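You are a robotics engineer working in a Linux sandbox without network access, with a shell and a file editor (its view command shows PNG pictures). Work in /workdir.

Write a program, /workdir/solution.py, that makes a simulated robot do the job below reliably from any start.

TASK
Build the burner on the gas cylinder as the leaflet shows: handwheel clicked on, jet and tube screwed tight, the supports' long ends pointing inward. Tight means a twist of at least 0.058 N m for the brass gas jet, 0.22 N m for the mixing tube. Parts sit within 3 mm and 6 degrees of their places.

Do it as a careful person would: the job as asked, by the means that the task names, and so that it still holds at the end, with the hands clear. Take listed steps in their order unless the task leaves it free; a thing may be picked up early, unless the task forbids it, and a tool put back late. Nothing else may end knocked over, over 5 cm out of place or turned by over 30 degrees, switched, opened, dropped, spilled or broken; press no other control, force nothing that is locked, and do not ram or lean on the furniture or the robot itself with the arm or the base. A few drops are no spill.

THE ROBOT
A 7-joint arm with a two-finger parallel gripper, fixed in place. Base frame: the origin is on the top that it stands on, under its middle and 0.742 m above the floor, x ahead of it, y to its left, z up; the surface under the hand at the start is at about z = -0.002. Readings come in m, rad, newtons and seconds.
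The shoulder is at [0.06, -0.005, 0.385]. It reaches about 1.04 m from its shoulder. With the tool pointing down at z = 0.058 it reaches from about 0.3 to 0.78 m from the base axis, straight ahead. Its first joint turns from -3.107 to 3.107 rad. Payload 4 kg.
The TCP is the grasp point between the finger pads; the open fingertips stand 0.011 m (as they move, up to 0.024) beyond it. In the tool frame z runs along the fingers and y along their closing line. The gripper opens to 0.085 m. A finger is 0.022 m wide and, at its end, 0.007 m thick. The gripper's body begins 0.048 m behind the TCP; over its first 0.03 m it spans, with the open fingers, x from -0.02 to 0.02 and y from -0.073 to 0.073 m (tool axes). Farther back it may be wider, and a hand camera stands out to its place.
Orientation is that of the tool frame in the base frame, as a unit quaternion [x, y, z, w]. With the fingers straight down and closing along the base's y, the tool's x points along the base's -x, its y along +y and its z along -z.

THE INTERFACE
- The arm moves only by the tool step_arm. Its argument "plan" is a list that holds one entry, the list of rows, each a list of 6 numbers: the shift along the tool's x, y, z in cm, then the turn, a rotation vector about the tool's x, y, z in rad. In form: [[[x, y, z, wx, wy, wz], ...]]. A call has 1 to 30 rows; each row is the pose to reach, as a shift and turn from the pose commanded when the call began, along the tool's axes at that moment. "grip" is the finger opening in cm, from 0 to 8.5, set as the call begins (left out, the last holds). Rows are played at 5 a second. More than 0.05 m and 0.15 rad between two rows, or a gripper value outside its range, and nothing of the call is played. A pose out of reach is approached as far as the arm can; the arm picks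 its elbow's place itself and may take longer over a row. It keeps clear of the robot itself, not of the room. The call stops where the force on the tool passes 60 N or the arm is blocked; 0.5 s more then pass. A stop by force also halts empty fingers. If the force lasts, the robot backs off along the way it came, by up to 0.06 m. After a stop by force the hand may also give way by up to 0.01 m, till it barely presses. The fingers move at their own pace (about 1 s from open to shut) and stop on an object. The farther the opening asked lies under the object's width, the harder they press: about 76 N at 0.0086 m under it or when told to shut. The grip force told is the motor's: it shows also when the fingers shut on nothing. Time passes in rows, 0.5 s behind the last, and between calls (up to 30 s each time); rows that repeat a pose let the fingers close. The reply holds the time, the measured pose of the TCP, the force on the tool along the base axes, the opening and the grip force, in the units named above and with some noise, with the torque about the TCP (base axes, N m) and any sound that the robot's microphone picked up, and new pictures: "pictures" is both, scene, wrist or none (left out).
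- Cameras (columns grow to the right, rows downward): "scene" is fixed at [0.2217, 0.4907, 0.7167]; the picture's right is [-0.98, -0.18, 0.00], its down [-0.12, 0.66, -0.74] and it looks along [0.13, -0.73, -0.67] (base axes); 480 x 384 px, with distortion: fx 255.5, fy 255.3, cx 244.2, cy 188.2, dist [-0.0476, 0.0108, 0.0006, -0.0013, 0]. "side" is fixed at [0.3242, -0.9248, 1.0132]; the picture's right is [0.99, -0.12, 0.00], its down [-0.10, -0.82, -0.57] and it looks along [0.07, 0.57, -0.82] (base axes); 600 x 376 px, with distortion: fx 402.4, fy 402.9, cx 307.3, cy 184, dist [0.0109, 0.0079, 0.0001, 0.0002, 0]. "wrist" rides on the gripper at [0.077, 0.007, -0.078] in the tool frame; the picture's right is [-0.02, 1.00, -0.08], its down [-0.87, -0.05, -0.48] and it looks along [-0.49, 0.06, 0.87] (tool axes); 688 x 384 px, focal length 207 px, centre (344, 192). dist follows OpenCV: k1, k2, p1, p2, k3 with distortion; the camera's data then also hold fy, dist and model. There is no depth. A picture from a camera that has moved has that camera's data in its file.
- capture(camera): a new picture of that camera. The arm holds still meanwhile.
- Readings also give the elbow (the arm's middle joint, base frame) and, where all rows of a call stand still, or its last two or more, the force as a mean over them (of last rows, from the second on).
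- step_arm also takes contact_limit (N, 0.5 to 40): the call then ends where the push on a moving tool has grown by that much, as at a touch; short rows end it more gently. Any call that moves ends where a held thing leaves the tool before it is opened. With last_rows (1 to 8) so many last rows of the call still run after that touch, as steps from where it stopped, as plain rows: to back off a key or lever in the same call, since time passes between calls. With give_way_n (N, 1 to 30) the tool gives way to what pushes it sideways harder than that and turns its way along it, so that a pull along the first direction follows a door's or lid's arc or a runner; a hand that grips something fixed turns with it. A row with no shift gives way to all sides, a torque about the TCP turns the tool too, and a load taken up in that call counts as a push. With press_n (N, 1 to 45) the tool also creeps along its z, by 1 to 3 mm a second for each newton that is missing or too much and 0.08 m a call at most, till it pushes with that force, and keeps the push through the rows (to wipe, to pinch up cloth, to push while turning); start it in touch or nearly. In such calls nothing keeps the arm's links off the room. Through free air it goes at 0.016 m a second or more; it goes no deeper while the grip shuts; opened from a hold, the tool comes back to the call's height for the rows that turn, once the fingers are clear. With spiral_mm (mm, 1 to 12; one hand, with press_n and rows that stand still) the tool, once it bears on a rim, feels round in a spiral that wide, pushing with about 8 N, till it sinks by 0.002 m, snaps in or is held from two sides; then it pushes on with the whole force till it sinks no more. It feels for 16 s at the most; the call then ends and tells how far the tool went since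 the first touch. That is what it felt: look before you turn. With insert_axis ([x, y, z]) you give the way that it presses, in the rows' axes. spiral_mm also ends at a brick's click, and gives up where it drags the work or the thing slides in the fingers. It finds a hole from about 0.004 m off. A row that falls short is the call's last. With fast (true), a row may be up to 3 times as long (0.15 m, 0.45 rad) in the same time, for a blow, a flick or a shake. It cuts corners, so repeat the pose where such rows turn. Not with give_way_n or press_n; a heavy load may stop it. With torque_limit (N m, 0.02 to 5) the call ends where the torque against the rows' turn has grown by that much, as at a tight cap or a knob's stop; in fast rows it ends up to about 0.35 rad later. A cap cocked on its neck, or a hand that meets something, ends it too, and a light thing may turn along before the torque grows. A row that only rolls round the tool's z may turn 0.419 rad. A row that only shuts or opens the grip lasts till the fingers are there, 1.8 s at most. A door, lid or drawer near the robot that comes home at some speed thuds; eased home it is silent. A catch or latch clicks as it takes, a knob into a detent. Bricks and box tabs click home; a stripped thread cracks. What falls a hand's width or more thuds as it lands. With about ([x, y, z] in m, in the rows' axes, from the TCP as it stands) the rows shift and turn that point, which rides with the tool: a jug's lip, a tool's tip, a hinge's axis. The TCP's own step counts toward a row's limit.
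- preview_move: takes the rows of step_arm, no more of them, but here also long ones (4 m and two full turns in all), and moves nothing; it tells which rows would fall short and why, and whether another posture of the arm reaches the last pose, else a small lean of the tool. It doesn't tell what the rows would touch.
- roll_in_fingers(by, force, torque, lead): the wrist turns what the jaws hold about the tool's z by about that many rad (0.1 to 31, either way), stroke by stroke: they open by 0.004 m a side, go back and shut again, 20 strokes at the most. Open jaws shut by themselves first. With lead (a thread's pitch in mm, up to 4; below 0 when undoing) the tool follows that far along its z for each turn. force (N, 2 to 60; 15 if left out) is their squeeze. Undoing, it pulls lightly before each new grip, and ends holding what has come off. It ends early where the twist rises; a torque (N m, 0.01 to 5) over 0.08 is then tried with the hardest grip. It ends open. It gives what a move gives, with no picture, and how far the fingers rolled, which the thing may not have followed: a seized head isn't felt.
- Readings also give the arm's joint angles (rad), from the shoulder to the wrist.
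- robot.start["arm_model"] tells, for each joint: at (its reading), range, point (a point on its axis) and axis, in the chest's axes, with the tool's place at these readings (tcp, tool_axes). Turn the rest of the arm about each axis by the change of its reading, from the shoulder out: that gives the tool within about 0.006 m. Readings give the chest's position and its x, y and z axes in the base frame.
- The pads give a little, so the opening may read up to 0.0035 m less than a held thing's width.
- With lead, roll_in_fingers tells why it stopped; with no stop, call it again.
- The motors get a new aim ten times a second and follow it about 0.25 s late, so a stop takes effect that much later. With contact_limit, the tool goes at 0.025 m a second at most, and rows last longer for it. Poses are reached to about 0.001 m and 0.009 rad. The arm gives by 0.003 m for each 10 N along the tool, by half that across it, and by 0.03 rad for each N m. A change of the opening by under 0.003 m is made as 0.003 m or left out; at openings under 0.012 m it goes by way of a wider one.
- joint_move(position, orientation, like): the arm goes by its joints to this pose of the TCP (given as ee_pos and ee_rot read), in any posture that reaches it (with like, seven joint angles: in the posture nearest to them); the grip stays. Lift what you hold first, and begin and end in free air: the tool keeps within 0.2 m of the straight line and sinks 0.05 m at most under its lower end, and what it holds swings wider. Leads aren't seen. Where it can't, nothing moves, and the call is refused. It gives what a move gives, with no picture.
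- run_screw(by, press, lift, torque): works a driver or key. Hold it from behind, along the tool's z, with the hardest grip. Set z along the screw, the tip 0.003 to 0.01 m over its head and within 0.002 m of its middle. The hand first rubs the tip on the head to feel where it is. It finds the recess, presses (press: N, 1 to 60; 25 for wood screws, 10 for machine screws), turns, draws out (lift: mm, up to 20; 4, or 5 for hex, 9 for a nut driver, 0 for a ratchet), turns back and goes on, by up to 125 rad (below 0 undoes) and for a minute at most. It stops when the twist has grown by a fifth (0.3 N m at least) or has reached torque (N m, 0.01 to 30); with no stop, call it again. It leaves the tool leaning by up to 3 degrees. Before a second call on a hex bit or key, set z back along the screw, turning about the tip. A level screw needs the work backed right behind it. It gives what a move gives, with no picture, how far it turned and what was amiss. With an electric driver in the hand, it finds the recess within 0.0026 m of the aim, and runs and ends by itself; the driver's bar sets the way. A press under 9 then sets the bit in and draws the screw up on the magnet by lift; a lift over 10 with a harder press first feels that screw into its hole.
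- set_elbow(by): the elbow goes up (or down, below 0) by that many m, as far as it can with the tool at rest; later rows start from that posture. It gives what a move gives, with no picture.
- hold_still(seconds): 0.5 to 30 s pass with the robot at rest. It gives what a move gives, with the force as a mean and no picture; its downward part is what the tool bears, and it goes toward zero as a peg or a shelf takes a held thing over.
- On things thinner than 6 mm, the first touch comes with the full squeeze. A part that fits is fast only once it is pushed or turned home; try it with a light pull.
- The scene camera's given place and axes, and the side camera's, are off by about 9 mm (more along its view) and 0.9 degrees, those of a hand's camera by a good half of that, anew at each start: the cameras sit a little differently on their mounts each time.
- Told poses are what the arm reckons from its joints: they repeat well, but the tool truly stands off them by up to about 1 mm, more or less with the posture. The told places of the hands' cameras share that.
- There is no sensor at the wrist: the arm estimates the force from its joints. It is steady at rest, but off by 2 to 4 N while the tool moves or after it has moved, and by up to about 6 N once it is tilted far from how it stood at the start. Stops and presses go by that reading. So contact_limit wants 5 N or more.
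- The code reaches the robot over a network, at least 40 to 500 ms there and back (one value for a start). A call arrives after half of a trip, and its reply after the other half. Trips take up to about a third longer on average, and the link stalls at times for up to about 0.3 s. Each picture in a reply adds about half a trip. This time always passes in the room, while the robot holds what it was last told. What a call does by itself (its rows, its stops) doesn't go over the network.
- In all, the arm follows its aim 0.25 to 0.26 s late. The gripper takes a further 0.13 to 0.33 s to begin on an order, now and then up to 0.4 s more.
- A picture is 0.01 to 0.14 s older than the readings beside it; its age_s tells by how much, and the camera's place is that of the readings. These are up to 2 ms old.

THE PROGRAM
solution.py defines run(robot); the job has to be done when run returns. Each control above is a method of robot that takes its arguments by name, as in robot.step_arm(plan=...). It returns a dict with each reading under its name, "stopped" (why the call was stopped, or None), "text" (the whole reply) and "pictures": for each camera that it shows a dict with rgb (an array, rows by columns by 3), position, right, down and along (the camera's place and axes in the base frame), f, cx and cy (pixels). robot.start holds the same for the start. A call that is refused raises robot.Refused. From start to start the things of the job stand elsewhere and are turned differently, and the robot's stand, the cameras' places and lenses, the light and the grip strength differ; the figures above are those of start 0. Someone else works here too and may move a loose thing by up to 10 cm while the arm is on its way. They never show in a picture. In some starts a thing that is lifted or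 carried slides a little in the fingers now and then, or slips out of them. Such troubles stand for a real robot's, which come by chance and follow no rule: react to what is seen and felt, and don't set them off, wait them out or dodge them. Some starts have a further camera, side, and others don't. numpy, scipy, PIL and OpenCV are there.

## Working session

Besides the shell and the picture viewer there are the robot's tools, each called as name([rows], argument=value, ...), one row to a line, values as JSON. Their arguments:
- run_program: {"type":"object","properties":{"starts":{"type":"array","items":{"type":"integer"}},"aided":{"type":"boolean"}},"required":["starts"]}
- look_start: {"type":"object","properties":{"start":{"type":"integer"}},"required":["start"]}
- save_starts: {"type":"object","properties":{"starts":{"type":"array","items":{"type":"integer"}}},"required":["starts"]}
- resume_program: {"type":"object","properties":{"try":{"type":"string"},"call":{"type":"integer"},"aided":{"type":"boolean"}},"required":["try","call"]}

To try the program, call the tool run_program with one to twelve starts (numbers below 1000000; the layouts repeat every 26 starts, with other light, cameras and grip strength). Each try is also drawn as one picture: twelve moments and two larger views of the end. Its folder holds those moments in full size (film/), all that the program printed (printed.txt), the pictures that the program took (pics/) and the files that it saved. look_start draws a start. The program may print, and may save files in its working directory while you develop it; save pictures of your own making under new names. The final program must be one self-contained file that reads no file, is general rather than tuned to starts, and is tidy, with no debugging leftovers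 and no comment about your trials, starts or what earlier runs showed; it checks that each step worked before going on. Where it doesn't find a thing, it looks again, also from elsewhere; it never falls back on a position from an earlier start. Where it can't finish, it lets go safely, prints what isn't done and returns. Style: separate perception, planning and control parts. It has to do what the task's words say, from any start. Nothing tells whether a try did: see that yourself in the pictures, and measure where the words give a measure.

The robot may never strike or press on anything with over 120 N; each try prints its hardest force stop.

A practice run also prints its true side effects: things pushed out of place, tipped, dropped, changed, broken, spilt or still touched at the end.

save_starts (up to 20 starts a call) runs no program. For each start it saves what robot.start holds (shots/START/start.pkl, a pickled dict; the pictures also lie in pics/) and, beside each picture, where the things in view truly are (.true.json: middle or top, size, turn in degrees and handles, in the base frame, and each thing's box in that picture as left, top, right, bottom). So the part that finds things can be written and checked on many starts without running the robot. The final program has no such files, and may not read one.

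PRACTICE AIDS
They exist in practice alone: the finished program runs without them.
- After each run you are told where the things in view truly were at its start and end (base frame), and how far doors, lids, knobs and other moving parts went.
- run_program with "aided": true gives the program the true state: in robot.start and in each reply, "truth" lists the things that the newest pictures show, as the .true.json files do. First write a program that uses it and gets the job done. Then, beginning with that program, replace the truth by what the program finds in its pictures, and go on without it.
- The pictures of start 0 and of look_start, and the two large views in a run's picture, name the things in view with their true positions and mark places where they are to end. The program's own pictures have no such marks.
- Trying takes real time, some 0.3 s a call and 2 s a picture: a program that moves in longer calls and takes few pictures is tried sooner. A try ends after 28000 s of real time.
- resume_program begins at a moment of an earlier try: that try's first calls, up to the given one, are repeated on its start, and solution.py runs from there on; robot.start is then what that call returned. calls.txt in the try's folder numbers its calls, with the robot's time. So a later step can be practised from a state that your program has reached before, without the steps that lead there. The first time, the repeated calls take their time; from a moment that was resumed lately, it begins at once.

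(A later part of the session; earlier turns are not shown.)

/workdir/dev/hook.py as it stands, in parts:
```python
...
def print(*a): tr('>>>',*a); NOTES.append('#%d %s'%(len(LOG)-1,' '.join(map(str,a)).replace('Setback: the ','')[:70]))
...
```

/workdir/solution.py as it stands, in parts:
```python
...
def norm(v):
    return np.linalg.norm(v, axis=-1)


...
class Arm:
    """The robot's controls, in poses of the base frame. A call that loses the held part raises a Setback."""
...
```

```bash
cd /workdir && cmp solution.py /tmp/solution_033.py && cmp solution.py runs/033_start151/solution.py && echo SAME; wc solution.py; ls runs | tail -20; sed -n 395,480p runs/033_start151/calls.txt | cut -c1-220; cat runs/033_start151/printed.txt | tail -20
```

```text
SAME
  2318  13988 113740 solution.py
032_start147
032_start148
032_start149
032_start150
032_start164
033_start151
033_start152
033_start153
033_start154
033_start155
033_start156
033_start157
033_start158
033_start159
033_start160
033_start161
033_start162
034_start151
035_start151
036_start151
395 1255.3 s step_arm
396 1260.3 s joint_move
397 1263.0 s joint_move
398 1265.8 s joint_move
399 1266.2 s capture
400 1268.0 s step_arm
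401 1269.0 s step_arm
402 1270.0 s step_arm
403 1271.0 s step_arm
404 1272.3 s step_arm
405 1281.2 s step_arm
406 1282.2 s step_arm
407 1283.8 s step_arm
408 1284.1 s capture
409 1285.4 s step_arm
410 1286.4 s step_arm
411 1287.4 s step_arm
412 1288.4 s step_arm
413 1289.7 s step_arm
414 1302.1 s step_arm
415 1303.1 s step_arm
416 1304.9 s step_arm
417 1307.1 s hold_still
418 1310.9 s joint_move
419 1313.7 s joint_move
420 1316.7 s joint_move
421 1319.2 s step_arm
422 1320.6 s step_arm
423 1323.4 s step_arm
424 1325.7 s joint_move
425 1328.9 s joint_move
426 1330.9 s step_arm
427 1331.2 s capture
428 1337.2 s joint_move
429 1337.5 s capture
430 1349.6 s step_arm
431 1355.9 s joint_move
432 1357.3 s joint_move
433 1357.6 s capture
434 1360.4 s step_arm
435 1362.0 s step_arm
436 1363.6 s step_arm
437 1366.4 s step_arm
438 1371.3 s joint_move
439 1374.0 s joint_move
440 1376.8 s joint_move
441 1377.1 s capture
442 1378.8 s step_arm
443 1379.8 s step_arm
444 1380.8 s step_arm
445 1381.8 s step_arm
446 1385.6 s step_arm
447 1387.0 s step_arm
448 1389.7 s step_arm
449 1391.9 s joint_move
450 1394.0 s step_arm
451 1394.2 s capture
452 1397.2 s joint_move
453 1397.5 s capture
454 1399.5 s joint_move
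455 1399.7 s capture
456 1402.9 s joint_move
457 1403.2 s capture
458 1405.4 s joint_move
459 1405.6 s capture
460 1408.7 s joint_move
461 1409.0 s capture
462 1411.9 s joint_move
463 1412.1 s capture
464 1415.2 s joint_move
465 1415.5 s capture
466 1417.5 s joint_move
467 1417.7 s capture
468 1422.1 s joint_move
469 1422.4 s capture
470 1431.4 s joint_move
Setback: the pan support didn't go home.
Setback: the pan support didn't go home.
The burner is built.
```

```bash
cd /workdir && cat /tmp/solution_probe.py; wc -l src/*.py; grep -n "def " src/m_arm.py src/p_job.py
```

```text
"""Builds the picnic burner on its gas cylinder.

The file has five parts: geometry (small helpers and the shapes of the things), perception
(finding and measuring things with the wrist camera), planning (postures, clearances, grasps),
control (moving the arm) and the job itself. Lengths are in metres and angles in radians;
poses are 4 x 4 matrices in the base frame unless their name says otherwise.
"""
import collections
import contextlib
import copy
import functools
import itertools

import cv2
import numpy as np
from scipy import ndimage
from scipy.linalg import expm
from scipy.sparse.csgraph import dijkstra
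from scipy.spatial.transform import Rotation

# ======================================================================================
# Geometry
# ======================================================================================

MM = 0.001
DEG = np.pi / 180
EX, EY, EZ = np.eye(3)


def first(row):
    return row[0]


def norm(v):
    return np.linalg.norm(v, axis=-1)


def unit(v):
    v = np.asarray(v, float)
    return v / np.maximum(norm(v), 1e-12)[..., None]


def ramp(value, zero, one):
    """How far the value is on the way from zero to one, kept between 0 and 1."""
    return np.clip((value - zero) / (one - zero), 0, 1)


def heading(angle):
    """The level unit vector at this angle from the x axis."""
    return np.array([np.cos(angle), np.sin(angle), 0.0])


def azimuth(v):
    return np.arctan2(v[1], v[0])


def angle_between(a, b):
    return np.arccos(np.clip(unit(a) @ unit(b), -1, 1))


def rotation(vector):
    return cv2.Rodrigues(np.asarray(vector, float))[0]


def rotation_vector(matrix):
    return Rotation.from_matrix(matrix).as_rotvec()


def pose(position=(0, 0, 0), axes=None):
    result = np.eye(4)
    result[:3, 3] = position
    if axes is not None:
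        result[:3, :3] = axes
    return result


def axes_from(z, x_hint):
    """Right-handed axes with the given z, and x as near to the hint as can be."""
    z = unit(z)
    y = unit(np.cross(z, x_hint))
    return np.column_stack([np.cross(y, z), y, z])


def inverse(frame):
    return np.linalg.inv(frame)


def sized(frame, scale):
    """The frame with its axes stretched: the frame of a thing carries the thing's size."""
    return frame @ np.diag([scale, scale, scale, 1.0])


def size_of(frame):
    return norm(frame[:3, 0])


def rigid(frame):
    return sized(frame, 1 / size_of(frame))


def apply(frame, points):
    """The points that are given in the frame, as seen from outside it."""
    return np.asarray(points, float) @ frame[:3, :3].T + frame[:3, 3]


def shifted(frame, offset):
    return pose(frame[:3, 3] + offset, frame[:3, :3])


def turned(frame, vector, about=None):
    """The frame turned by a rotation vector about a point (its own origin if left out)."""
    about = frame[:3, 3] if about is None else about
    turn = rotation(vector)
    return pose(about + turn @ (frame[:3, 3] - about), turn @ frame[:3, :3])


def difference(start, end):
    """The shift and the rotation vector that lead from one pose to another."""
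    return end[:3, 3] - start[:3, 3], rotation_vector(rigid(end)[:3, :3] @ rigid(start)[:3, :3].T)


def straight_path(start, end, step, turn_step):
    """Evenly spaced poses after start, up to and including end."""
    shift, turn = difference(start, end)
    count = int(np.ceil(max(norm(shift) / step, norm(turn) / turn_step, 1)))
    return [shifted(turned(start, turn * k / count), shift * k / count) for k in range(1, count + 1)]


def around(count):
    """So many angles, evenly spread over a full turn."""
    return np.arange(count) * 2 * np.pi / count


def lattice(*spans):
    """All offsets on a grid; each span is a direction, how far to go both ways, and the step."""
    offsets = np.zeros((1, 3))
    for direction, reach, step in spans:
        row = np.outer(np.arange(-round(reach / step), round(reach / step) + 1) * step, direction)
        offsets = (offsets[:, None] + row).reshape(-1, 3)
    return offsets


SKIN = 0.2 * MM  # solids are this much smaller for sight tests, so that they don't hide their own edges


def inset(polygon, by):
    """A counter-clockwise polygon with its sides moved inward."""
    sides = unit(np.roll(polygon, -1, axis=0) - polygon)
    inward = np.column_stack([-sides[:, 1], sides[:, 0]])
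    before = np.roll(inward, 1, axis=0)
    return polygon + by * (inward + before) / (1 + np.sum(inward * before, axis=1))[:, None]


def polygon_distance(points, polygon):
    """How far points in a plane lie outside a polygon (below 0 inside)."""
    sides = np.roll(polygon, -1, axis=0) - polygon
    x, y = points[..., :1] - polygon[:, 0], points[..., 1:] - polygon[:, 1]
    share = np.clip((x * sides[:, 0] + y * sides[:, 1]) / np.sum(sides ** 2, axis=1), 0, 1)
    gap = np.hypot(x - share * sides[:, 0], y - share * sides[:, 1]).min(axis=-1)
    crossed = ((y >= 0) != (y >= sides[:, 1])) & ((x * sides[:, 1] < y * sides[:, 0]) == (sides[:, 1] > 0))
    return np.where(crossed.sum(axis=-1) % 2, -gap, gap)


def line_samples(start, end, spacing):
    """Points along a line, short of its ends, with the line's direction."""
    count = max(1, int(round(norm(end - start) / spacing)))
    share = (np.arange(count) + 1) / (count + 1)
    return start + share[:, None] * (end - start), np.tile(unit(end - start), (count, 1))


class Turned:
    """A solid of revolution about z. The profile is (radius, height) in mm, counter-clockwise."""

    def __init__(self, profile, place=None, smooth=()):
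        self.profile = np.array(profile, float) * MM
        self.place = np.eye(4) if place is None else place
        self.smooth = smooth
        self.core = inset(self.profile, SKIN)
        self.core[self.profile[:, 0] == 0, 0] = 0
        self.corners = np.array([r * heading(angle) + z * EZ for r, z in self.profile for angle in around(16)])

    def distance(self, points):
        return polygon_distance(np.stack([norm(points[..., :2]) + 1e-9, points[..., 2]], axis=-1), self.profile)

    def edges(self, eye, spacing):
        """The rims, and the lines along which the walls turn away from the eye."""
        for k, (radius, height) in enumerate(self.profile):
            if radius > 0 and k not in self.smooth:
                angles = np.linspace(0, 2 * np.pi, max(8, int(2 * np.pi * radius / spacing)), endpoint=False)
                cos, sin = np.cos(angles), np.sin(angles)
                yield (np.column_stack([radius * cos, radius * sin, height + 0 * cos]),
                       np.column_stack([-sin, cos, 0 * cos]))
        for (r0, z0), (r1, z1) in zip(self.profile, np.roll(self.profile, -1, axis=0)):
            if z1 - z0 < SKIN:
                continue
            cosine = (r0 + (r1 - r0) / (z1 - z0) * (eye[2] - z0)) / max(norm(eye[:2]), 1e-9)
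            for side in (1, -1) if abs(cosine) < 1 else ():
                outward = heading(azimuth(eye) + side * np.arccos(cosine))
                yield line_samples(r0 * outward + z0 * EZ, r1 * outward + z1 * EZ, spacing)

    def hides(self, points, eye):
        """Which of the lines from the points to the eye pass through the solid."""
        (r0, z0), (dr, dz) = self.core.T, (np.roll(self.core, -1, axis=0) - self.core).T
        start, way = points[:, None, :], (eye - points)[:, None, :]
        level, slope = dz * r0 + dr * (start[..., 2] - z0), dr * way[..., 2]
        a = dz ** 2 * np.sum(way[..., :2] ** 2, -1) - slope ** 2
        b = dz ** 2 * np.sum(start[..., :2] * way[..., :2], -1) - level * slope
        c = dz ** 2 * np.sum(start[..., :2] ** 2, -1) - level ** 2
        root = np.sqrt(np.maximum(b * b - a * c, 0))
        hidden = np.zeros(len(points), bool)
        for side in (1, -1):
            share = (side * root - b) / np.where(np.abs(a) < 1e-30, 1e-30, a)
            hit = start + share[..., None] * way
            r, z = norm(hit[..., :2]) - r0, hit[..., 2] - z0
            along = (r * dr + z * dz) / (dr ** 2 + dz ** 2)
            on_wall = (np.abs(r * dz - z * dr) < 1e-6 * np.hypot(dr, dz)) & (along >= 0) & (along <= 1)
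            hidden |= np.any(on_wall & (share > 0) & (share < 1), axis=1)
        return hidden


class Prism:
    """A convex outline in x and y (mm, counter-clockwise), drawn out between two heights."""

    def __init__(self, outline, bottom, top, place=None, plain=()):
        self.outline = np.array(outline, float) * MM
        self.heights = bottom * MM, top * MM
        self.place = np.eye(4) if place is None else place
        self.plain = plain
        sides = unit(np.roll(self.outline, -1, axis=0) - self.outline)
        self.normals = np.vstack([np.column_stack([sides[:, 1], -sides[:, 0], 0 * sides[:, 0]]), EZ, -EZ])
        self.offsets = np.r_[np.sum(self.normals[:-2, :2] * self.outline, axis=1), top * MM, -bottom * MM]
        self.corners = np.array([(x, y, z) for x, y in self.outline for z in self.heights])

    def distance(self, points):
        aside = polygon_distance(points[..., :2], self.outline)
        beyond = np.maximum(self.heights[0] - points[..., 2], points[..., 2] - self.heights[1])
        return np.where((aside > 0) & (beyond > 0), np.hypot(aside, beyond), np.maximum(aside, beyond))

    def edges(self, eye, spacing):
        for k, (a, b) in enumerate(zip(self.outline, np.roll(self.outline, -1, axis=0))):
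            yield line_samples(np.r_[a, self.heights[0]], np.r_[a, self.heights[1]], spacing)
            for height in () if k in self.plain else self.heights:
                yield line_samples(np.r_[a, height], np.r_[b, height], spacing)

    def hides(self, points, eye):
        room = self.offsets - SKIN - points @ self.normals.T
        rate = (eye - points) @ self.normals.T
        share = room / np.where(np.abs(rate) < 1e-12, 1e-12, rate)
        return np.where(rate < 0, share, 0).max(axis=1) < np.where(rate >= 0, share, 1).min(axis=1)


class Mouth:
    """The outline (mm) of an opening in a level face."""

    def __init__(self, outline, height, place=None):
        self.corners = np.array([(x, y, height) for x, y in outline]) * MM
        self.place = np.eye(4) if place is None else place

    def distance(self, points):
        return np.full(points.shape[:-1], np.inf)

    def edges(self, eye, spacing):
        return [line_samples(a, b, spacing) for a, b in zip(self.corners, np.roll(self.corners, -1, axis=0))]

    def hides(self, points, eye):
        return np.zeros(len(points), bool)


class Shape:
    """A rigid thing made of solids, which knows the edges that it shows to an eye."""

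    def __init__(self, *solids):
        self.solids = solids
        self.hulls = [apply(solid.place, solid.corners) for solid in solids]
        self.corners = np.vstack(self.hulls)
        self.middle = (self.corners.min(axis=0) + self.corners.max(axis=0)) / 2
        self.reach = norm(self.corners - self.middle).max()

    def distance(self, points):
        return np.min([solid.distance(apply(inverse(solid.place), points)) for solid in self.solids], axis=0)

    def filling(self):
        """About a hundred points spread through the shape."""
        points = self.middle + lattice(*[(axis, self.reach, self.reach / 16) for axis in rotation((0.3, 0.2, 0.1))])
        points = points[self.distance(points) < 0]
        return points[np.linspace(0, len(points) - 1, 100).astype(int)]

    def hides(self, points, eye):
        hidden = np.zeros(len(points), bool)
        for solid in self.solids:
            local = inverse(solid.place)
            hidden |= solid.hides(apply(local, points), apply(local, eye))
        return hidden

    def edges(self, eye, spacing):
        """Points on the visible edges, and the edges' directions there."""
        points, directions = [], []
        for solid in self.solids:
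            for p, d in solid.edges(apply(inverse(solid.place), eye), spacing):
                points.append(apply(solid.place, p))
                directions.append(d @ solid.place[:3, :3].T)
        points, directions = np.vstack(points), np.vstack(directions)
        shown = ~self.hides(points, eye)
        return points[shown], directions[shown]


def rectangle(x0, x1, y0, y1):
    return [(x0, y0), (x1, y0), (x1, y1), (x0, y1)]


# The kit's measures (mm) at its nominal size; the actual size is measured on the cylinder.
# The valve's frame sits on top of its flange, with x along the spindle.
FLANGE_HEIGHT = 184.0
BOSS_TOP = 15.3
STUD_TOP = 23.5
SPINDLE_LEVEL = -21.0
SPINDLE_TIP = 109.8
POST_RADIUS = 85.0
POST_TOP = 9.7
POST_ANGLES = (60 * DEG, 180 * DEG, -60 * DEG)
BOARD_TOP = 11.5
BLOCK_TOP = 13.4
SPINDLE = pose(SPINDLE_LEVEL * MM * EZ, axes_from(EX, EZ))
POSTS = [pose(POST_RADIUS * MM * heading(angle), rotation(angle * EZ)) for angle in POST_ANGLES]
UPRIGHT_SHEET = pose(axes=axes_from(-EY, EX))

POST_SOLIDS = [solid for post in POSTS for solid in (
    Prism(rectangle(-10, 10, -6.15, 6.15), -45, POST_TOP, post),
    Mouth(rectangle(-8, 8, -4.18, 4.18), POST_TOP, post))]
VALVE = Shape(
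    Turned([(0, -5.66), (18.48, -5.66), (18.48, 0), (7.55, 0), (7.55, 14), (6.6, BOSS_TOP), (2.95, BOSS_TOP),
            (2.95, 22.5), (2.1, STUD_TOP), (0, STUD_TOP)], smooth=(4, 6, 7)),
    Turned([(0, 16), (5.4, 16), (5.4, 88.8), (3.7, 88.8), (3.7, 108.2), (2.3, SPINDLE_TIP), (0, SPINDLE_TIP)],
           SPINDLE, smooth=(1, 3, 4)),
    *POST_SOLIDS)
RING = Shape(Turned([(84, -50), (91, -50), (91, -47), (84, -47)]), VALVE.solids[0])
CYLINDER = Shape(
    Turned([(0, -184), (83, -184), (83, -166), (92, -148), (96, -128), (96, -90), (88, -46), (83, -46), (81, -63),
            (65, -51.4), (45, -42.8), (15, -36), (15, -6), (0, -6)]),
    *[Prism([(84, -184), (101, -184), (101, -178), (84, -170)], -8, 8, turned(UPRIGHT_SHEET, (angle + 45 * DEG) * EZ))
      for angle in around(4)],
    *VALVE.solids)
SLOTS = [pose(np.array([6.9, y, 0]) * MM) for y in (0, -58.1, 58.1)]
LEAFLET = Shape(Prism([(-96, 0), (96, 0), (57, 267)], -213, 213, pose(axes=axes_from(EX, EY)), plain=(1,)))
TABLE_TOP = np.array(rectangle(-640, 640, -443, 443)) * MM
ROBOT_STAND = Shape(
    Prism(rectangle(-90, 122, -130, 217), 68, 102),
    Turned([(0, -10), (118, -10), (118, 15), (70, 15), (70, 102), (0, 102)]),
    Turned([(0, 102), (50, 102), (50, 430), (0, 430)], pose(60 * MM * EX)),
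    Turned([(0, 102), (26, 102), (26, 810), (100, 810), (100, 1200), (0, 1200)], pose((-56 * MM, 170 * MM, 0))))


class Grip:
    """A way to pinch a part: at a point (mm), along a closing line, over a width (mm).

    reach is how far the fingertips go below that point (mm); fits says whether the part can be put on like this.
    A skew pinch spans more than the width (mm) until it has turned the part into line.
    play is how much wider than that the fingers come and go (mm).
    """

    def __init__(self, point, line, width, reach, cost=0.0, fits=True, skew=0, play=14):
        self.point, self.line, self.cost, self.fits = np.array(point) * MM, unit(line), cost, fits
        self.width, self.reach, self.skew, self.play = width * MM, reach * MM, skew * MM, play * MM
< truncated lines 365-2076 >
...vey(self):
        """Finds the table, the cylinder, the leaflet and the kit, and measures the camera's mount on the way."""
        scene, camera = self.scene, self.arm.camera
        views = self.panorama()
        calibrate_on_pads(camera, views[:2])
        scene.palette = Palette(views)
        scene.set_table(find_table(views, scene.palette))
        valve = self.seek("cylinder", views, self.arm.pose, lambda: self.sight_valve(views))
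        cylinder = Thing(CYLINDER, valve)
        scene.things.append(cylinder)
        leaflet = self.seek("leaflet", views, valve,
                            lambda: find_leaflet(views, scene.palette, scene.table, scene.things))
        scene.leaflet = Thing(LEAFLET, leaflet, margin=0.01)
        scene.things.append(scene.leaflet)
        scene.floor = 0.15
        close = self.views_of(valve[:3, 3], 0.2, 40 * DEG, 5, 35 * DEG)
        cylinder.frame = scene.valve = calibrate(camera, views + close, valve)
        scene.clarity = agreement(VALVE, scene.valve, close)
        scene.level = apply(scene.valve, -FLANGE_HEIGHT * MM * EZ)[2]
        take_stock(scene, views)
        if len(scene.loose()) < len(KIT):
            take_stock(scene, views + self.comb())
        scene.floor, scene.headroom = scene.level, 0.14

    def seek(self, name, views, middle, find):
        """What the finder gives; as long as that is nothing, views from round the middle are added."""
        for _ in range(3):
            found = find()
            if found is not None:
                return found
            views.extend(self.overview(middle[:3, 3]))
        raise Setback(f"the {name} wasn't found")

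    def search_table(self, part):
        """Takes stock anew for a missing part, which may have knocked other things on its way."""
        scene = self.scene
        blocks = scene.all(BLOCK) if part is SUPPORT else []
        views = [view for block in blocks for view in self.views_of(block.middle, 0.25, 35 * DEG, 2, 30 * DEG)]
        views += self.comb()
        scene.leaflet.frame = find_leaflet_again(scene.leaflet.frame, views, scene.palette)
        take_stock(scene, views)

    def search_things(self, part):
        """The part, if it has fallen on or against another thing; or None."""
        scene = self.scene
        shoulder = [0.07 * heading(angle) - 0.03 * EZ for angle in around(5)]
        sites = [(thing.middle, 0.09) for kind in (SHIELD, BLOCK, BOARD) for thing in scene.loose(kind)]
        sites += [(apply(scene.valve, 0.085 * EZ), 0.09)] + [(point, 0.05) for point in apply(scene.valve, shoulder)]
        best = (0.45 if part is JET else LIKELY[part], None)  # bits of the valve resemble a jet
        for point, reach in sites:
            views = self.views_of(point, 0.2 + part.shape.reach, 35 * DEG, 3, 25 * DEG)
            best = max(best, Search(scene, views, part, past_things=False).match_tumbled(point, reach), key=first)
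            if best[0] > CERTAIN:
                break
        scene.things += filter(None, best[1:])
        return best[1]

    def locate(self, part):
        """The loose parts of this kind that lie together, measured from close by."""
        scene = self.scene
        for attempt in range(3):
            if not scene.loose(part) or scene.lacks(part) and not attempt:
                self.search_table(part)
                if scene.lacks(part) and (perched := self.search_things(part)):
                    return [perched]
            if not scene.loose(part):
                break
            known = scene.loose(part)[0]
            views = self.views_of(known.middle, 0.15 + 1.2 * part.shape.reach, 28 * DEG, 2, 30 * DEG)
            found = look_again(scene, views, known)
            if found and norm(found.middle - known.middle) < 0.07:
                return [thing for thing in scene.loose(part) if norm(thing.middle - known.middle) < 0.07]
        else:
            scene.forget([found])
            if perched := self.search_things(part):
                return [perched]
        raise Setback(f"the {part.name} wasn't found")

    def inspect(self, seat):
        """The part that is on or over the seat, or None."""
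        part, home = seat.part, self.scene.valve @ seat.frame
        views = self.views_of(apply(home, part.shape.middle), 0.15 + 1.2 * part.shape.reach, 45 * DEG, 2, 40 * DEG)
        frame = frame_on_burner(part, home, views, self.scene)
        self.scene.forget([thing for thing in self.scene.things if thing.seat is seat])
        return None if frame is None else self.scene.put(part, frame, seat)


def sits_at(thing, frame, rise=0.0):
    """Whether the thing is in this frame, or up to so much short of it."""
    x, y, z = apply(inverse(frame), thing.middle) - thing.shape.middle
    axes = (2,) if thing.part.round else (0, 2)
    play = (3.5 if thing.part is SUPPORT else 2.8) * MM  # a support leans a little in its socket
    return (np.hypot(x, y) < play and -2.5 * MM < z < rise + 2 * MM
            and all(angle_between(thing.frame[:3, k], frame[:3, k]) < 6 * DEG for k in axes))


class Builder:
    """Puts the parts on the burner one by one, and checks each before it goes on."""

    def __init__(self, robot):
        kinematics = Kinematics(robot.start)
        self.scene = Scene()
        self.planner = Planner(kinematics, self.scene)
        self.arm = Arm(robot, kinematics)
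        self.scout = Scout(self.arm, self.planner, self.scene)
        self.rest_posture = self.arm.joints
        self.approached = set()  # the seats to which a part has been brought
        self.done = set()

    def pick(self, thing, transfer):
        """Goes to the thing, makes sure that it still lies there, and takes it."""
        self.scout.travel(transfer.pick.free, opening_for(transfer.hold))
        frame = final_sighting(thing.part, transfer.pick.frame, self.arm.look())
        if frame is None:
            raise Setback(f"the {thing.part.name} isn't where it was")
        self.arm.grasp(transfer.hold, frame, transfer.pick.way)
        self.scene.forget([thing])

    def lay_down(self, berth):
        self.scout.travel(berth.loaded)
        self.scene.put(self.arm.hold.part, berth.frame)
        self.arm.lay(berth.frame)

    def lay_anew(self, thing, seat):
        """Lays the thing on a free spot; where the fingers can't get round it, draws it out of its corner."""
        if transfer := self.planner.detour(thing, seat):
            self.pick(thing, transfer)
            return self.lay_down(transfer.place)
        hold, berth = self.planner.drag(thing)
        self.scout.travel(berth.free, opening_for(hold))
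        self.arm.drag(berth.frame @ inverse(hold.frame), berth.way)
        self.scene.forget([thing])

    def fetch(self, seat, misplaced):
        """Takes the seat's part in a hold fit for putting it on, laying it anew if need be; gives the berth."""
        for _ in range(4):
            things = [misplaced] if misplaced else self.scout.locate(seat.part)
            direct = [(transfer.cost, thing, transfer) for thing in things
                      if (transfer := self.planner.fitting(thing, seat))]
            if direct:
                _, thing, transfer = min(direct, key=first)
                self.pick(thing, transfer)
                return transfer.place
            self.lay_anew(things[0], seat)
            misplaced = None
        raise Setback(f"no hold was found on the {seat.part.name}")

    def put_on(self, seat, berth):
        """Carries the held part to its seat, sees how it lies in the fingers, and slides it on."""
        try:
            self.scout.travel(berth.loaded)
        finally:
            if norm((self.arm.pose - berth.frame)[:2, 3]) < 0.12:
                self.approached.add(seat)
        hold = self.arm.hold
        for _ in range(2):
            self.arm.hold = hold._replace(frame=frame_in_hand(hold.part, hold.frame, self.arm.look()))
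            if self.arm.insert(berth.frame, seat):
                self.scene.put(seat.part, berth.frame, seat)
                return self.arm.let_go()
            self.arm.move(shifted(berth.frame @ inverse(self.arm.hold.frame), berth.way), speed=0.04)
        raise Setback(f"the {seat.part.name} didn't go home")

    def tighten(self, seat):
        """Screws down the part that stands on this seat's thread."""
        thing = self.scene.put(seat.part, self.scene.valve @ seat.start, seat)
        hold, berth = self.planner.screwing(thing)
        self.scout.travel(berth.free, opening_for(hold))
        self.arm.screw(hold, berth.frame, seat.thread)

    def install(self, seat):
        """One attempt at a step of the leaflet; if a part was left or lost at the seat, it first looks there."""
        home = self.scene.valve @ seat.frame
        elsewhere = [thing for thing in self.scene.all(seat.part) if thing.seat is not seat]
        may_be_there = seat in self.approached and len(elsewhere) < KIT.count(seat.part)
        thing = self.scout.inspect(seat) if may_be_there else None
        if seat.clicks or not (thing and sits_at(thing, home, seat.thread.travel if seat.thread else 0)):
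            self.put_on(seat, self.fetch(seat, thing))
        if seat.thread:
            self.tighten(seat)
        if not self.in_place(seat):
            raise Setback(f"the {seat.part.name} doesn't sit in its place")

    def in_place(self, seat):
        thing = self.scout.inspect(seat)
        return thing and sits_at(thing, self.scene.valve @ seat.frame)

    def empty_hand(self):
        """Lays down what the hand holds: on a free spot if it can, or else straight below."""
        for berth in self.planner.resting_places(self.arm.hold, self.arm.pose):
            with contextlib.suppress(Setback):
                self.lay_down(berth)
            if not self.arm.hold:
                return
        frame = self.arm.pose @ self.arm.hold.frame
        self.arm.lay(shifted(frame, (self.scene.level - frame[2, 3]) * EZ))

    def recover(self):
        """Gets the hand empty and free."""
        with contextlib.suppress(*TROUBLES):
            self.arm.rest(1.5)
            if self.arm.hold:
                self.empty_hand()
        with contextlib.suppress(*TROUBLES):
            if self.planner.room(self.arm.joints, self.arm.gap).min() < 0.01:
                self.arm.back_away()

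    def do_step(self, seat):
        """Tries a step of the leaflet until its part is seen in its place."""
        self.done.discard(seat)
        for attempt in range(ATTEMPTS):
            self.planner.variety = 0.5 * attempt
            try:
                self.install(seat)
                return self.done.add(seat)
            except TROUBLES as trouble:
                print(f"Setback: {trouble}.")
                self.recover()
        raise Setback(f"the {seat.part.name} couldn't be put on")

    def build(self):
        self.scout.survey()
        for seat in SEATS:
            self.do_step(seat)
        for seat in SEATS:
            if seat.part in EASILY_KNOCKED and not self.in_place(seat):
                self.do_step(seat)

    def withdraw(self):
        with contextlib.suppress(*TROUBLES):
            self.scout.travel(self.rest_posture)


def run(robot):
    """Builds the burner, or says what isn't done; either way the hand ends empty and clear of the work."""
    builder = Builder(robot)
    try:
        builder.build()
        print("The burner is built.")
    except TROUBLES as trouble:
        missing = [seat.part.name for seat in SEATS if seat not in builder.done]
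        print(f"Stopped: {trouble}. Not done: {', '.join(missing) or 'the last check'}.")
    builder.withdraw()


_whole_job = run


def run(robot):
    if robot.start["time"] > 0:
        return print(robot.start["stopped"], robot.start["ee_pos"], robot.start["contact_force"], robot.start["finger_force"])
    _whole_job(robot)
   140 src/a_head.py
   169 src/b_solids.py
   211 src/c_things.py
   291 src/d_views.py
   195 src/e_scene.py
    66 src/h_known.py
   285 src/i_find.py
    80 src/k_kin.py
   335 src/l_plan.py
   214 src/m_arm.py
   332 src/p_job.py
  2318 total
src/m_arm.py:24:    def __init__(self, robot, kinematics):
src/m_arm.py:30:    def pose(self):
src/m_arm.py:34:    def joints(self):
src/m_arm.py:38:    def gap(self):
src/m_arm.py:41:    def picture(self):
src/m_arm.py:44:    def look(self):
src/m_arm.py:47:    def is_near(self, target):
src/m_arm.py:50:    def may_hold(self, hold):
src/m_arm.py:54:    def call(self, control, **arguments):
src/m_arm.py:65:    def move(self, target, speed=0.08, **options):
src/m_arm.py:71:    def settle(self, target):
src/m_arm.py:79:    def hop(self, joints):
src/m_arm.py:89:    def swing(self, goal, stretch=1.2):
src/m_arm.py:100:    def rest(self, seconds):
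src/m_arm.py:103:    def open(self, gap):
src/m_arm.py:108:    def press(self, direction, force, seconds, **options):
src/m_arm.py:113:    def feel_to(self, target, way, beyond=0.0):
src/m_arm.py:120:    def short_of(self, target, way):
src/m_arm.py:123:    def ease_off(self, way, force):
src/m_arm.py:127:    def back_away(self):
src/m_arm.py:130:    def let_go(self):
src/m_arm.py:134:    def grasp(self, hold, frame, way):
src/m_arm.py:153:    def drag(self, tool, way):
src/m_arm.py:162:    def lay(self, frame):
src/m_arm.py:167:    def insert(self, frame, seat):
src/m_arm.py:190:    def click(self, way):
src/m_arm.py:200:    def screw(self, hold, frame, thread):
src/p_job.py:15:    def __init__(self, arm, planner, scene):
src/p_job.py:19:    def travel(self, goal, gap=None):
src/p_job.py:30:    def view_of(self, point, distance, slant, earlier=(), apart=0.0):
src/p_job.py:42:    def views_of(self, point, distance, slant, count, apart):
src/p_job.py:49:    def panorama(self):
src/p_job.py:58:    def overview(self, middle):
src/p_job.py:66:    def comb(self):
src/p_job.py:82:    def sight_valve(self, views):
src/p_job.py:90:    def survey(self):
src/p_job.py:114:    def seek(self, name, views, middle, find):
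src/p_job.py:123:    def search_table(self, part):
src/p_job.py:132:    def search_things(self, part):
src/p_job.py:147:    def locate(self, part):
src/p_job.py:168:    def inspect(self, seat):
src/p_job.py:177:def sits_at(thing, frame, rise=0.0):
src/p_job.py:189:    def __init__(self, robot):
src/p_job.py:199:    def pick(self, thing, transfer):
src/p_job.py:208:    def lay_down(self, berth):
src/p_job.py:213:    def lay_anew(self, thing, seat):
src/p_job.py:223:    def fetch(self, seat, misplaced):
src/p_job.py:237:    def put_on(self, seat, berth):
src/p_job.py:253:    def tighten(self, seat):
src/p_job.py:260:    def install(self, seat):
src/p_job.py:273:    def in_place(self, seat):
src/p_job.py:277:    def empty_hand(self):
src/p_job.py:287:    def recover(self):
src/p_job.py:297:    def do_step(self, seat):
src/p_job.py:310:    def build(self):
src/p_job.py:318:    def withdraw(self):
src/p_job.py:323:def run(robot):
```

```bash
cd /workdir && cat src/m_arm.py; ls runs/033_start151 runs/033_start151/film; wc -l runs/033_start151/calls.txt
```

```text
# ======================================================================================
# Control
# ======================================================================================

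ROWS_PER_SECOND = 5
STILL = [0.0] * 6
TOUCH = 8.0  # newtons at which a careful move ends
YIELD = 0.25 * MM  # how far the arm gives for each newton


class Refusal(Setback):
    """The robot wouldn't make a move."""


class Bump(Setback):
    """The arm met something on a way that was taken for free."""


class Arm:
    """The robot's controls, in poses of the base frame. A call that loses the held part raises a Setback."""

    def __init__(self, robot, kinematics):
        self.robot, self.kinematics, self.reading = robot, kinematics, robot.start
        self.camera = Camera(self.reading, self.picture())
        self.hold = None

    @property
    def pose(self):
        return tool_pose(self.reading)

    @property
    def joints(self):
        return np.array(self.reading["joint angles"])

    @property
    def gap(self):
        return float(np.clip(self.reading["finger_gap"], 0, WIDE_OPEN))

    def picture(self):
        return self.robot.capture(camera="wrist")["pictures"]["wrist"]

    def look(self):
        return View(self.picture(), self.camera, self.gap)

    def is_near(self, target):
        return norm(difference(self.pose, target)[0]) < 0.01

    def may_hold(self, hold):
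        """Whether the fingers are far enough apart for the part to be between them."""
        return self.gap > max(width_of(hold) - 5 * MM, 1.5 * MM)

    def call(self, control, **arguments):
        """Runs one control; gives why it stopped, or None."""
        try:
            self.reading = control(**arguments)
        except self.robot.Refused as refusal:
            raise Refusal(f"the robot refused a move: {refusal}") from None
        if self.hold and not self.may_hold(self.hold):
            part, self.hold = self.hold.part, None
            raise Setback(f"the {part.name} isn't in the fingers")
        return self.reading["stopped"]

    def move(self, target, speed=0.08, **options):
        """Goes straight to the target; gives why it stopped, or None."""
        path = straight_path(pose(), inverse(self.pose) @ target, speed / ROWS_PER_SECOND, 0.14)
        rows = [np.r_[100 * step[:3, 3], rotation_vector(step[:3, :3])].tolist() for step in path]
        return self.call(self.robot.step_arm, plan=[rows[:30]], **options)

    def settle(self, target):
        """Takes out what little the arm is off the target."""
        for _ in range(3):
            shift, turn = difference(self.pose, target)
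            if norm(shift) < 0.25 * MM and norm(turn) < 0.25 * DEG:
                break
            self.move(target)

    def hop(self, joints):
        """Goes to a posture in one move by the joints."""
        tool = self.kinematics.chain(joints)[0]
        stopped = self.call(self.robot.joint_move, position=tool[:3, 3].tolist(), like=joints.tolist(),
                            orientation=Rotation.from_matrix(tool[:3, :3]).as_quat().tolist())
        if not stopped and not self.is_near(tool):
            self.rest(1.0)  # an outstretched arm swings past its aim before it settles
        if not self.is_near(tool):
            raise Bump(f"the arm stopped on its way ({stopped or 'no reason was given'})")

    def swing(self, goal, stretch=1.2):
        """Goes to a posture by the joints, in stretches short enough to be taken straight."""
        start = self.joints
        for joints in np.linspace(start, goal, 2 + int(np.abs(goal - start)[:6].max() / stretch))[1:]:
            try:
                self.hop(joints)
            except Refusal:
                if stretch < 0.2:
                    raise
                self.swing(joints, stretch / 3)

    def rest(self, seconds):
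        self.call(self.robot.hold_still, seconds=seconds)

    def open(self, gap):
        self.hold = None
        if abs(gap - self.gap) > 3 * MM:
            self.call(self.robot.step_arm, plan=[[STILL]], grip=float(100 * gap))

    def press(self, direction, force, seconds, **options):
        axis = self.pose[:3, :3].T @ unit(direction)
        return self.call(self.robot.step_arm, plan=[[STILL] * (seconds * ROWS_PER_SECOND)], press_n=force,
                         insert_axis=axis.tolist(), **options)

    def feel_to(self, target, way, beyond=0.0):
        """Goes gently to the target, coming from along the way, until it touches; gives how far short it is."""
        way = unit(way)
        if self.short_of(target, way) < 12 * MM or not self.move(shifted(target, 8 * MM * way), contact_limit=TOUCH):
            self.move(shifted(target, -beyond * way), speed=0.012, contact_limit=TOUCH)
        return self.short_of(target, way)

    def short_of(self, target, way):
        return difference(target, self.pose)[0] @ unit(way)

    def ease_off(self, way, force):
        """Takes back a push of this force."""
        self.move(shifted(self.pose, force * YIELD * unit(way)))

    def back_away(self):
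        self.move(backed(self.pose, STANDOFF), contact_limit=2 * TOUCH)

    def let_go(self):
        self.open(opening_for(self.hold))
        self.back_away()

    def grasp(self, hold, frame, way):
        """Takes the part that lies in this frame, and draws it clear along the way."""
        tool = frame @ inverse(hold.frame)
        shallow = hold.grip.reach < 3 * MM
        if self.feel_to(tool, -tool[:3, 2], beyond=2 * MM if shallow else 0.0) > 4 * MM:
            raise Setback(f"the fingers met something before they were round the {hold.part.name}")
        if self.reading["stopped"]:
            self.ease_off(EZ, TOUCH / 2)
        hold = hold._replace(frame=inverse(self.pose) @ frame)
        self.call(self.robot.step_arm, plan=[[STILL]], grip=0.0)
        if not self.may_hold(hold) or self.gap > width_of(hold) + hold.grip.skew + 2.5 * MM:
            gap = self.gap
            self.open(opening_for(hold))
            raise Setback(f"the fingers shut to {gap / MM:.0f} mm, which isn't the width of the {hold.part.name}")
        self.hold = hold
        if self.move(shifted(self.pose, way), speed=0.05, contact_limit=40 if hold.part is WHEEL else 20):
            self.let_go()
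            raise Setback(f"the {hold.part.name} doesn't come loose")

    def drag(self, tool, way):
        """Sets the fingertips on what lies just under this pose, and draws it along the way."""
        self.move(shifted(tool, 4 * MM * EZ), contact_limit=TOUCH)
        self.feel_to(tool, EZ, beyond=7 * MM)
        self.ease_off(-EZ, TOUCH / 2)
        self.move(shifted(self.pose, way - 0.5 * MM * EZ), contact_limit=20)
        self.move(shifted(self.pose, 0.01 * EZ))
        self.back_away()

    def lay(self, frame):
        """Lays the held part down in this frame, or where it first bears."""
        self.feel_to(frame @ inverse(self.hold.frame), EZ)
        self.let_go()

    def insert(self, frame, seat):
        """Slides the held part along its axis into this frame; gives whether it went home on the seat."""
        tool, way = frame @ inverse(self.hold.frame), unit(frame[:3, 2])
        mouth = shifted(tool, (seat.part.stroke + 8 * MM) * way)
        if self.move(mouth, contact_limit=TOUCH):
            return False
        self.settle(mouth)
        may_miss = seat.part is SUPPORT  # its foot can pass beside the post, so the socket's bottom has to be felt
        touched = self.move(shifted(tool, -(9 if may_miss else 1.5) * MM * way), speed=0.012, contact_limit=TOUCH)
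        if may_miss and not touched:
            return False
        if self.short_of(tool, way) > seat.slack:
            self.press(-way, TOUCH, 2, spiral_mm=6)
            touched = False
        short = self.short_of(tool, way)
        aside = norm(difference(tool, self.pose)[0] - short * way)
        home = -(10 * MM if may_miss else seat.slack + 2 * MM) < short < seat.slack and aside < 7 * MM
        if seat.clicks and home:
            return self.click(way)
        if not touched:
            self.ease_off(way, TOUCH / 2)
        return home

    def click(self, way):
        """Pushes against the way, harder and harder, until a snap is heard; gives whether it was."""
        force = TOUCH
        while "snap" not in self.reading["text"] and force < 44:
            force += 12
            self.press(-way, force, 2)
        heard = "snap" in self.reading["text"]
        self.ease_off(way, force)
        return heard

    def screw(self, hold, frame, thread):
        """Screws the part in this frame down from above, until the twist has risen to the thread's torque."""
        tool = frame @ inverse(hold.frame)
        if self.feel_to(tool, EZ) > 3 * MM:
            raise Setback(f"the fingers met something before they were round the {hold.part.name}")
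        self.settle(tool)
        for _ in range(8):
            stopped = self.call(self.robot.roll_in_fingers, by=20, force=thread.squeeze, torque=thread.torque,
                                lead=thread.pitch / MM)
            if stopped and "torque asked" in stopped:
                self.open(opening_for(hold))
                return self.back_away()
            if self.short_of(tool, EZ) < -thread.travel - 3 * MM:
                break
        raise Setback(f"the {hold.part.name} didn't get tight")
runs/033_start151:
calls.txt
film
film.png
pics
printed.txt
solution.py

runs/033_start151/film:
00_0s.png
01_36s.png
02_78s.png
03_153s.png
04_206s.png
05_281s.png
06_356s.png
07_524s.png
08_693s.png
09_969s.png
10_1195s.png
11_1432s.png
470 runs/033_start151/calls.txt
```

```bash
cd /workdir && cp /tmp/solution_probe.py solution.py
```

```text
(no output)
```

resume_program(try="033_start151", call=421)

```text
start 151: the program ran to its end; ended at 1329 s after 0 calls; force stops 0; side effects: stove arm1 is still touched; picture: runs/037_start151/film.png
truly, at the start (base frame, m): wind shield middle [0.677, -0.036, 0.007], turned -105.0 degrees; brass burner head middle [0.473, -0.216, 0.008], turned -128.0 degrees; black burner cap middle [0.515, 0.098, 0.003], turned 72.0 degrees; pan support middle [0.184, 0.379, 0.059], turned -90.0 degrees; pan support middle [0.241, 0.379, 0.059], turned -90.0 degrees; pan support middle [0.298, 0.379, 0.059], turned -90.0 degrees; red handwheel middle [0.487, -0.084, 0.021], turned 155.0 degrees; brass gas jet middle [0.187, 0.233, 0.001], turned -103.0 degrees; mixing tube middle [0.546, -0.267, 0.008], turned -4.0 degrees; leaflet middle [0.444, 0.512, 0.118], turned -46.0 degrees
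truly, at the end (base frame, m): wind shield middle [0.308, 0.123, 0.187], turned 2.0 degrees; brass burner head middle [0.307, 0.124, 0.23], turned -81.0 degrees; black burner cap middle [0.308, 0.124, 0.246], turned 74.0 degrees; pan support middle [0.49, 0.187, 0.015], turned 91.0 degrees; pan support middle [0.363, 0.162, 0.213], turned 34.0 degrees; pan support middle [0.312, 0.055, 0.214], turned -85.0 degrees; red handwheel middle [0.219, 0.063, 0.154], turned -56.0 degrees; mixing tube middle [0.307, 0.124, 0.204], turned -117.0 degrees; parts board middle [0.442, -0.065, 0.007], turned -25.0 degrees; slotted block middle [0.241, 0.369, 0.013], turned -90.0 degrees; leaflet middle [0.444, 0.512, 0.118], turned -46.0 degrees
stopped in row 3: the force on the tool changed by as much as was asked; the commanded pose now lies on the row's line, as far along as the tool got [0.4903, 0.136, 0.0723] [-0.9, 0.5, 2.0] 40.3
```

```bash
cd /workdir && cp /tmp/solution_033.py solution.py && cmp solution.py runs/033_start151/solution.py && echo restored
```

```text
restored
```

```bash
cd /workdir && cp /tmp/solution_033.py /tmp/solution_log.py && cat >> /tmp/solution_log.py <<'EOF'


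_plain_call = Arm.call


def _logged_call(self, control, **arguments):
    import traceback
    try:
        return _plain_call(self, control, **arguments)
    finally:
        r = self.reading
        if r["stopped"] and "as much as was asked" not in r["stopped"] or norm(r["contact_force"]) > 25:
            where = "/".join(f.name for f in traceback.extract_stack()[-5:-1])
            print(round(r["time"], 1), where, r["ee_pos"], r["contact_force"], str(r["stopped"])[:200])


Arm.call = _logged_call
EOF
cp /tmp/solution_log.py solution.py; python -m py_compile solution.py && echo ok
```

```text
ok
```

run_program(starts=[151])

```text
start 151: the program ran to its end; ended at 1196 s after 397 calls; force stops 0; side effects: none; picture: runs/038_start151/film.png
truly, at the start (base frame, m): wind shield middle [0.677, -0.036, 0.007], turned -105.0 degrees; brass burner head middle [0.473, -0.216, 0.008], turned -128.0 degrees; black burner cap middle [0.515, 0.098, 0.003], turned 72.0 degrees; pan support middle [0.184, 0.379, 0.059], turned -90.0 degrees; pan support middle [0.241, 0.379, 0.059], turned -90.0 degrees; pan support middle [0.298, 0.379, 0.059], turned -90.0 degrees; red handwheel middle [0.487, -0.084, 0.021], turned 155.0 degrees; brass gas jet middle [0.187, 0.233, 0.001], turned -103.0 degrees; mixing tube middle [0.546, -0.267, 0.008], turned -4.0 degrees; leaflet middle [0.444, 0.512, 0.118], turned -46.0 degrees
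truly, at the end (base frame, m): wind shield middle [0.308, 0.124, 0.187], turned 4.0 degrees; brass burner head middle [0.306, 0.124, 0.23], turned -90.0 degrees; black burner cap middle [0.307, 0.124, 0.246], turned 77.0 degrees; pan support middle [0.363, 0.162, 0.213], turned 34.0 degrees; pan support middle [0.246, 0.153, 0.213], turned 155.0 degrees; pan support middle [0.312, 0.056, 0.213], turned -85.0 degrees; red handwheel middle [0.219, 0.063, 0.154], turned -56.0 degrees; brass gas jet middle [0.307, 0.124, 0.199], turned 61.0 degrees; mixing tube middle [0.307, 0.124, 0.204], turned -109.0 degrees; leaflet middle [0.444, 0.512, 0.118], turned -46.0 degrees
168.2 put_on/insert/click/press [0.2254, 0.063, 0.1697] [-19.8, -25.4, 1.7] None
445.9 do_step/install/tighten/screw [0.3075, 0.1237, 0.2151] [0.9, 1.4, -1.0] the twist at the wrist rose to the torque asked for
752.1 do_step/install/tighten/screw [0.3069, 0.1237, 0.224] [0.2, 0.1, -0.3] the twist at the wrist rose to the torque asked for
794.3 fetch/pick/grasp/move [0.4736, -0.2161, 0.0675] [-0.2, 0.9, -1.1] stopped in row 5: the held thing left the tool; the commanded pose is now the measured one
Setback: the burner head isn't in the fingers.
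The burner is built.
```

```bash
cd /workdir && cp /tmp/solution_033.py solution.py && cmp solution.py runs/033_start151/solution.py && echo restored; cat $(ls -d runs/*_start151 | tail -1)/printed.txt | cut -c1-400
```

```text
restored
168.2 put_on/insert/click/press [0.2254, 0.063, 0.1697] [-19.8, -25.4, 1.7] None
445.9 do_step/install/tighten/screw [0.3075, 0.1237, 0.2151] [0.9, 1.4, -1.0] the twist at the wrist rose to the torque asked for
752.1 do_step/install/tighten/screw [0.3069, 0.1237, 0.224] [0.2, 0.1, -0.3] the twist at the wrist rose to the torque asked for
794.3 fetch/pick/grasp/move [0.4736, -0.2161, 0.0675] [-0.2, 0.9, -1.1] stopped in row 5: the held thing left the tool; the commanded pose is now the measured one
Setback: the burner head isn't in the fingers.
The burner is built.
```

run_program(starts=[163,165])

```text
start 163: the program ran to its end; ended at 1058 s after 356 calls; force stops 0; side effects: none; picture: runs/039_start163/film.png
truly, at the start (base frame, m): wind shield middle [0.225, -0.251, 0.004], turned 101.0 degrees; brass burner head middle [0.387, -0.309, 0.005], turned -60.0 degrees; black burner cap middle [0.315, -0.014, 0.0], turned -80.0 degrees; pan support middle [0.505, -0.708, 0.056], turned 56.0 degrees; pan support middle [0.458, -0.677, 0.056], turned 56.0 degrees; pan support middle [0.412, -0.646, 0.056], turned 56.0 degrees; red handwheel middle [0.407, -0.105, 0.018], turned -50.0 degrees; brass gas jet middle [0.52, -0.257, -0.001], turned 135.0 degrees; mixing tube middle [0.489, -0.378, 0.005], turned 55.0 degrees; parts board middle [0.44, -0.141, 0.004], turned 130.0 degrees
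truly, at the end (base frame, m): wind shield middle [0.337, -0.427, 0.181], turned 104.0 degrees; brass burner head middle [0.337, -0.426, 0.222], turned -163.0 degrees; black burner cap middle [0.337, -0.426, 0.238], turned -138.0 degrees; pan support middle [0.371, -0.482, 0.206], turned -58.0 degrees; pan support middle [0.27, -0.429, 0.206], turned -178.0 degrees; pan support middle [0.367, -0.368, 0.206], turned 62.0 degrees; red handwheel middle [0.441, -0.422, 0.148], turned 92.0 degrees; brass gas jet middle [0.336, -0.426, 0.192], turned -16.0 degrees; mixing tube middle [0.336, -0.426, 0.197], turned 116.0 degrees; parts board middle [0.44, -0.141, 0.004], turned 130.0 degrees
The burner is built.

start 165: the program ran to its end; ended at 1171 s after 366 calls; force stops 0; side effects: none; picture: runs/039_start165/film.png
truly, at the start (base frame, m): wind shield middle [0.31, 0.06, 0.009], turned 163.0 degrees; brass burner head middle [0.373, 0.216, 0.01], turned -61.0 degrees; black burner cap middle [0.109, 0.267, 0.004], turned 99.0 degrees; pan support middle [0.597, -0.355, 0.063], turned 105.0 degrees; pan support middle [0.54, -0.37, 0.063], turned 105.0 degrees; pan support middle [0.484, -0.385, 0.063], turned 105.0 degrees; red handwheel middle [0.563, 0.186, 0.024], turned -115.0 degrees; brass gas jet middle [0.483, -0.048, 0.003], turned -179.0 degrees; mixing tube middle [0.235, 0.284, 0.01], turned 1.0 degrees
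truly, at the end (base frame, m): wind shield middle [0.376, -0.122, 0.193], turned 67.0 degrees; brass burner head middle [0.376, -0.121, 0.237], turned -109.0 degrees; black burner cap middle [0.376, -0.122, 0.253], turned 21.0 degrees; pan support middle [0.309, -0.135, 0.22], turned -168.0 degrees; pan support middle [0.397, -0.055, 0.22], turned 72.0 degrees; pan support middle [0.423, -0.172, 0.22], turned -48.0 degrees; red handwheel middle [0.483, -0.098, 0.159], turned 102.0 degrees; brass gas jet middle [0.376, -0.121, 0.205], turned 124.0 degrees; mixing tube middle [0.376, -0.121, 0.21], turned -160.0 degrees
The burner is built.
```

```bash
cd /workdir && cmp solution.py runs/039_start165/solution.py && cmp solution.py runs/033_start151/solution.py && echo "final file = tested file"; grep -n -i -E "truth|pickle|imwrite|np\.save|[^._a-z]open\(" solution.py
python - <<'EOF'
import numpy as np
for name, c, sup in [(163,(0.337,-0.4265,0.181),[(0.371,-0.482,0.206,-58),(0.27,-0.429,0.206,-178),(0.367,-0.368,0.206,62)]),
                     (165,(0.376,-0.1215,0.193),[(0.309,-0.135,0.22,-168),(0.397,-0.055,0.22,72),(0.423,-0.172,0.22,-48)])]:
    for x,y,z,t in sup:
        print(name, 'r %.1f mm  dz %.0f mm  turn-azimuth %.1f deg'%(1000*np.hypot(x-c[0],y-c[1]),1000*(z-c[2]),(t-np.degrees(np.arctan2(y-c[1],x-c[0]))+180)%360-180))
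EOF
```

```text
final file = tested file
1875:    def open(self, gap):
163 r 65.1 mm  dz 25 mm  turn-azimuth 0.5 deg
163 r 67.0 mm  dz 25 mm  turn-azimuth -0.1 deg
163 r 65.7 mm  dz 25 mm  turn-azimuth -0.9 deg
165 r 68.3 mm  dz 27 mm  turn-azimuth 0.6 deg
165 r 69.7 mm  dz 27 mm  turn-azimuth -0.5 deg
165 r 69.0 mm  dz 27 mm  turn-azimuth -0.9 deg
```

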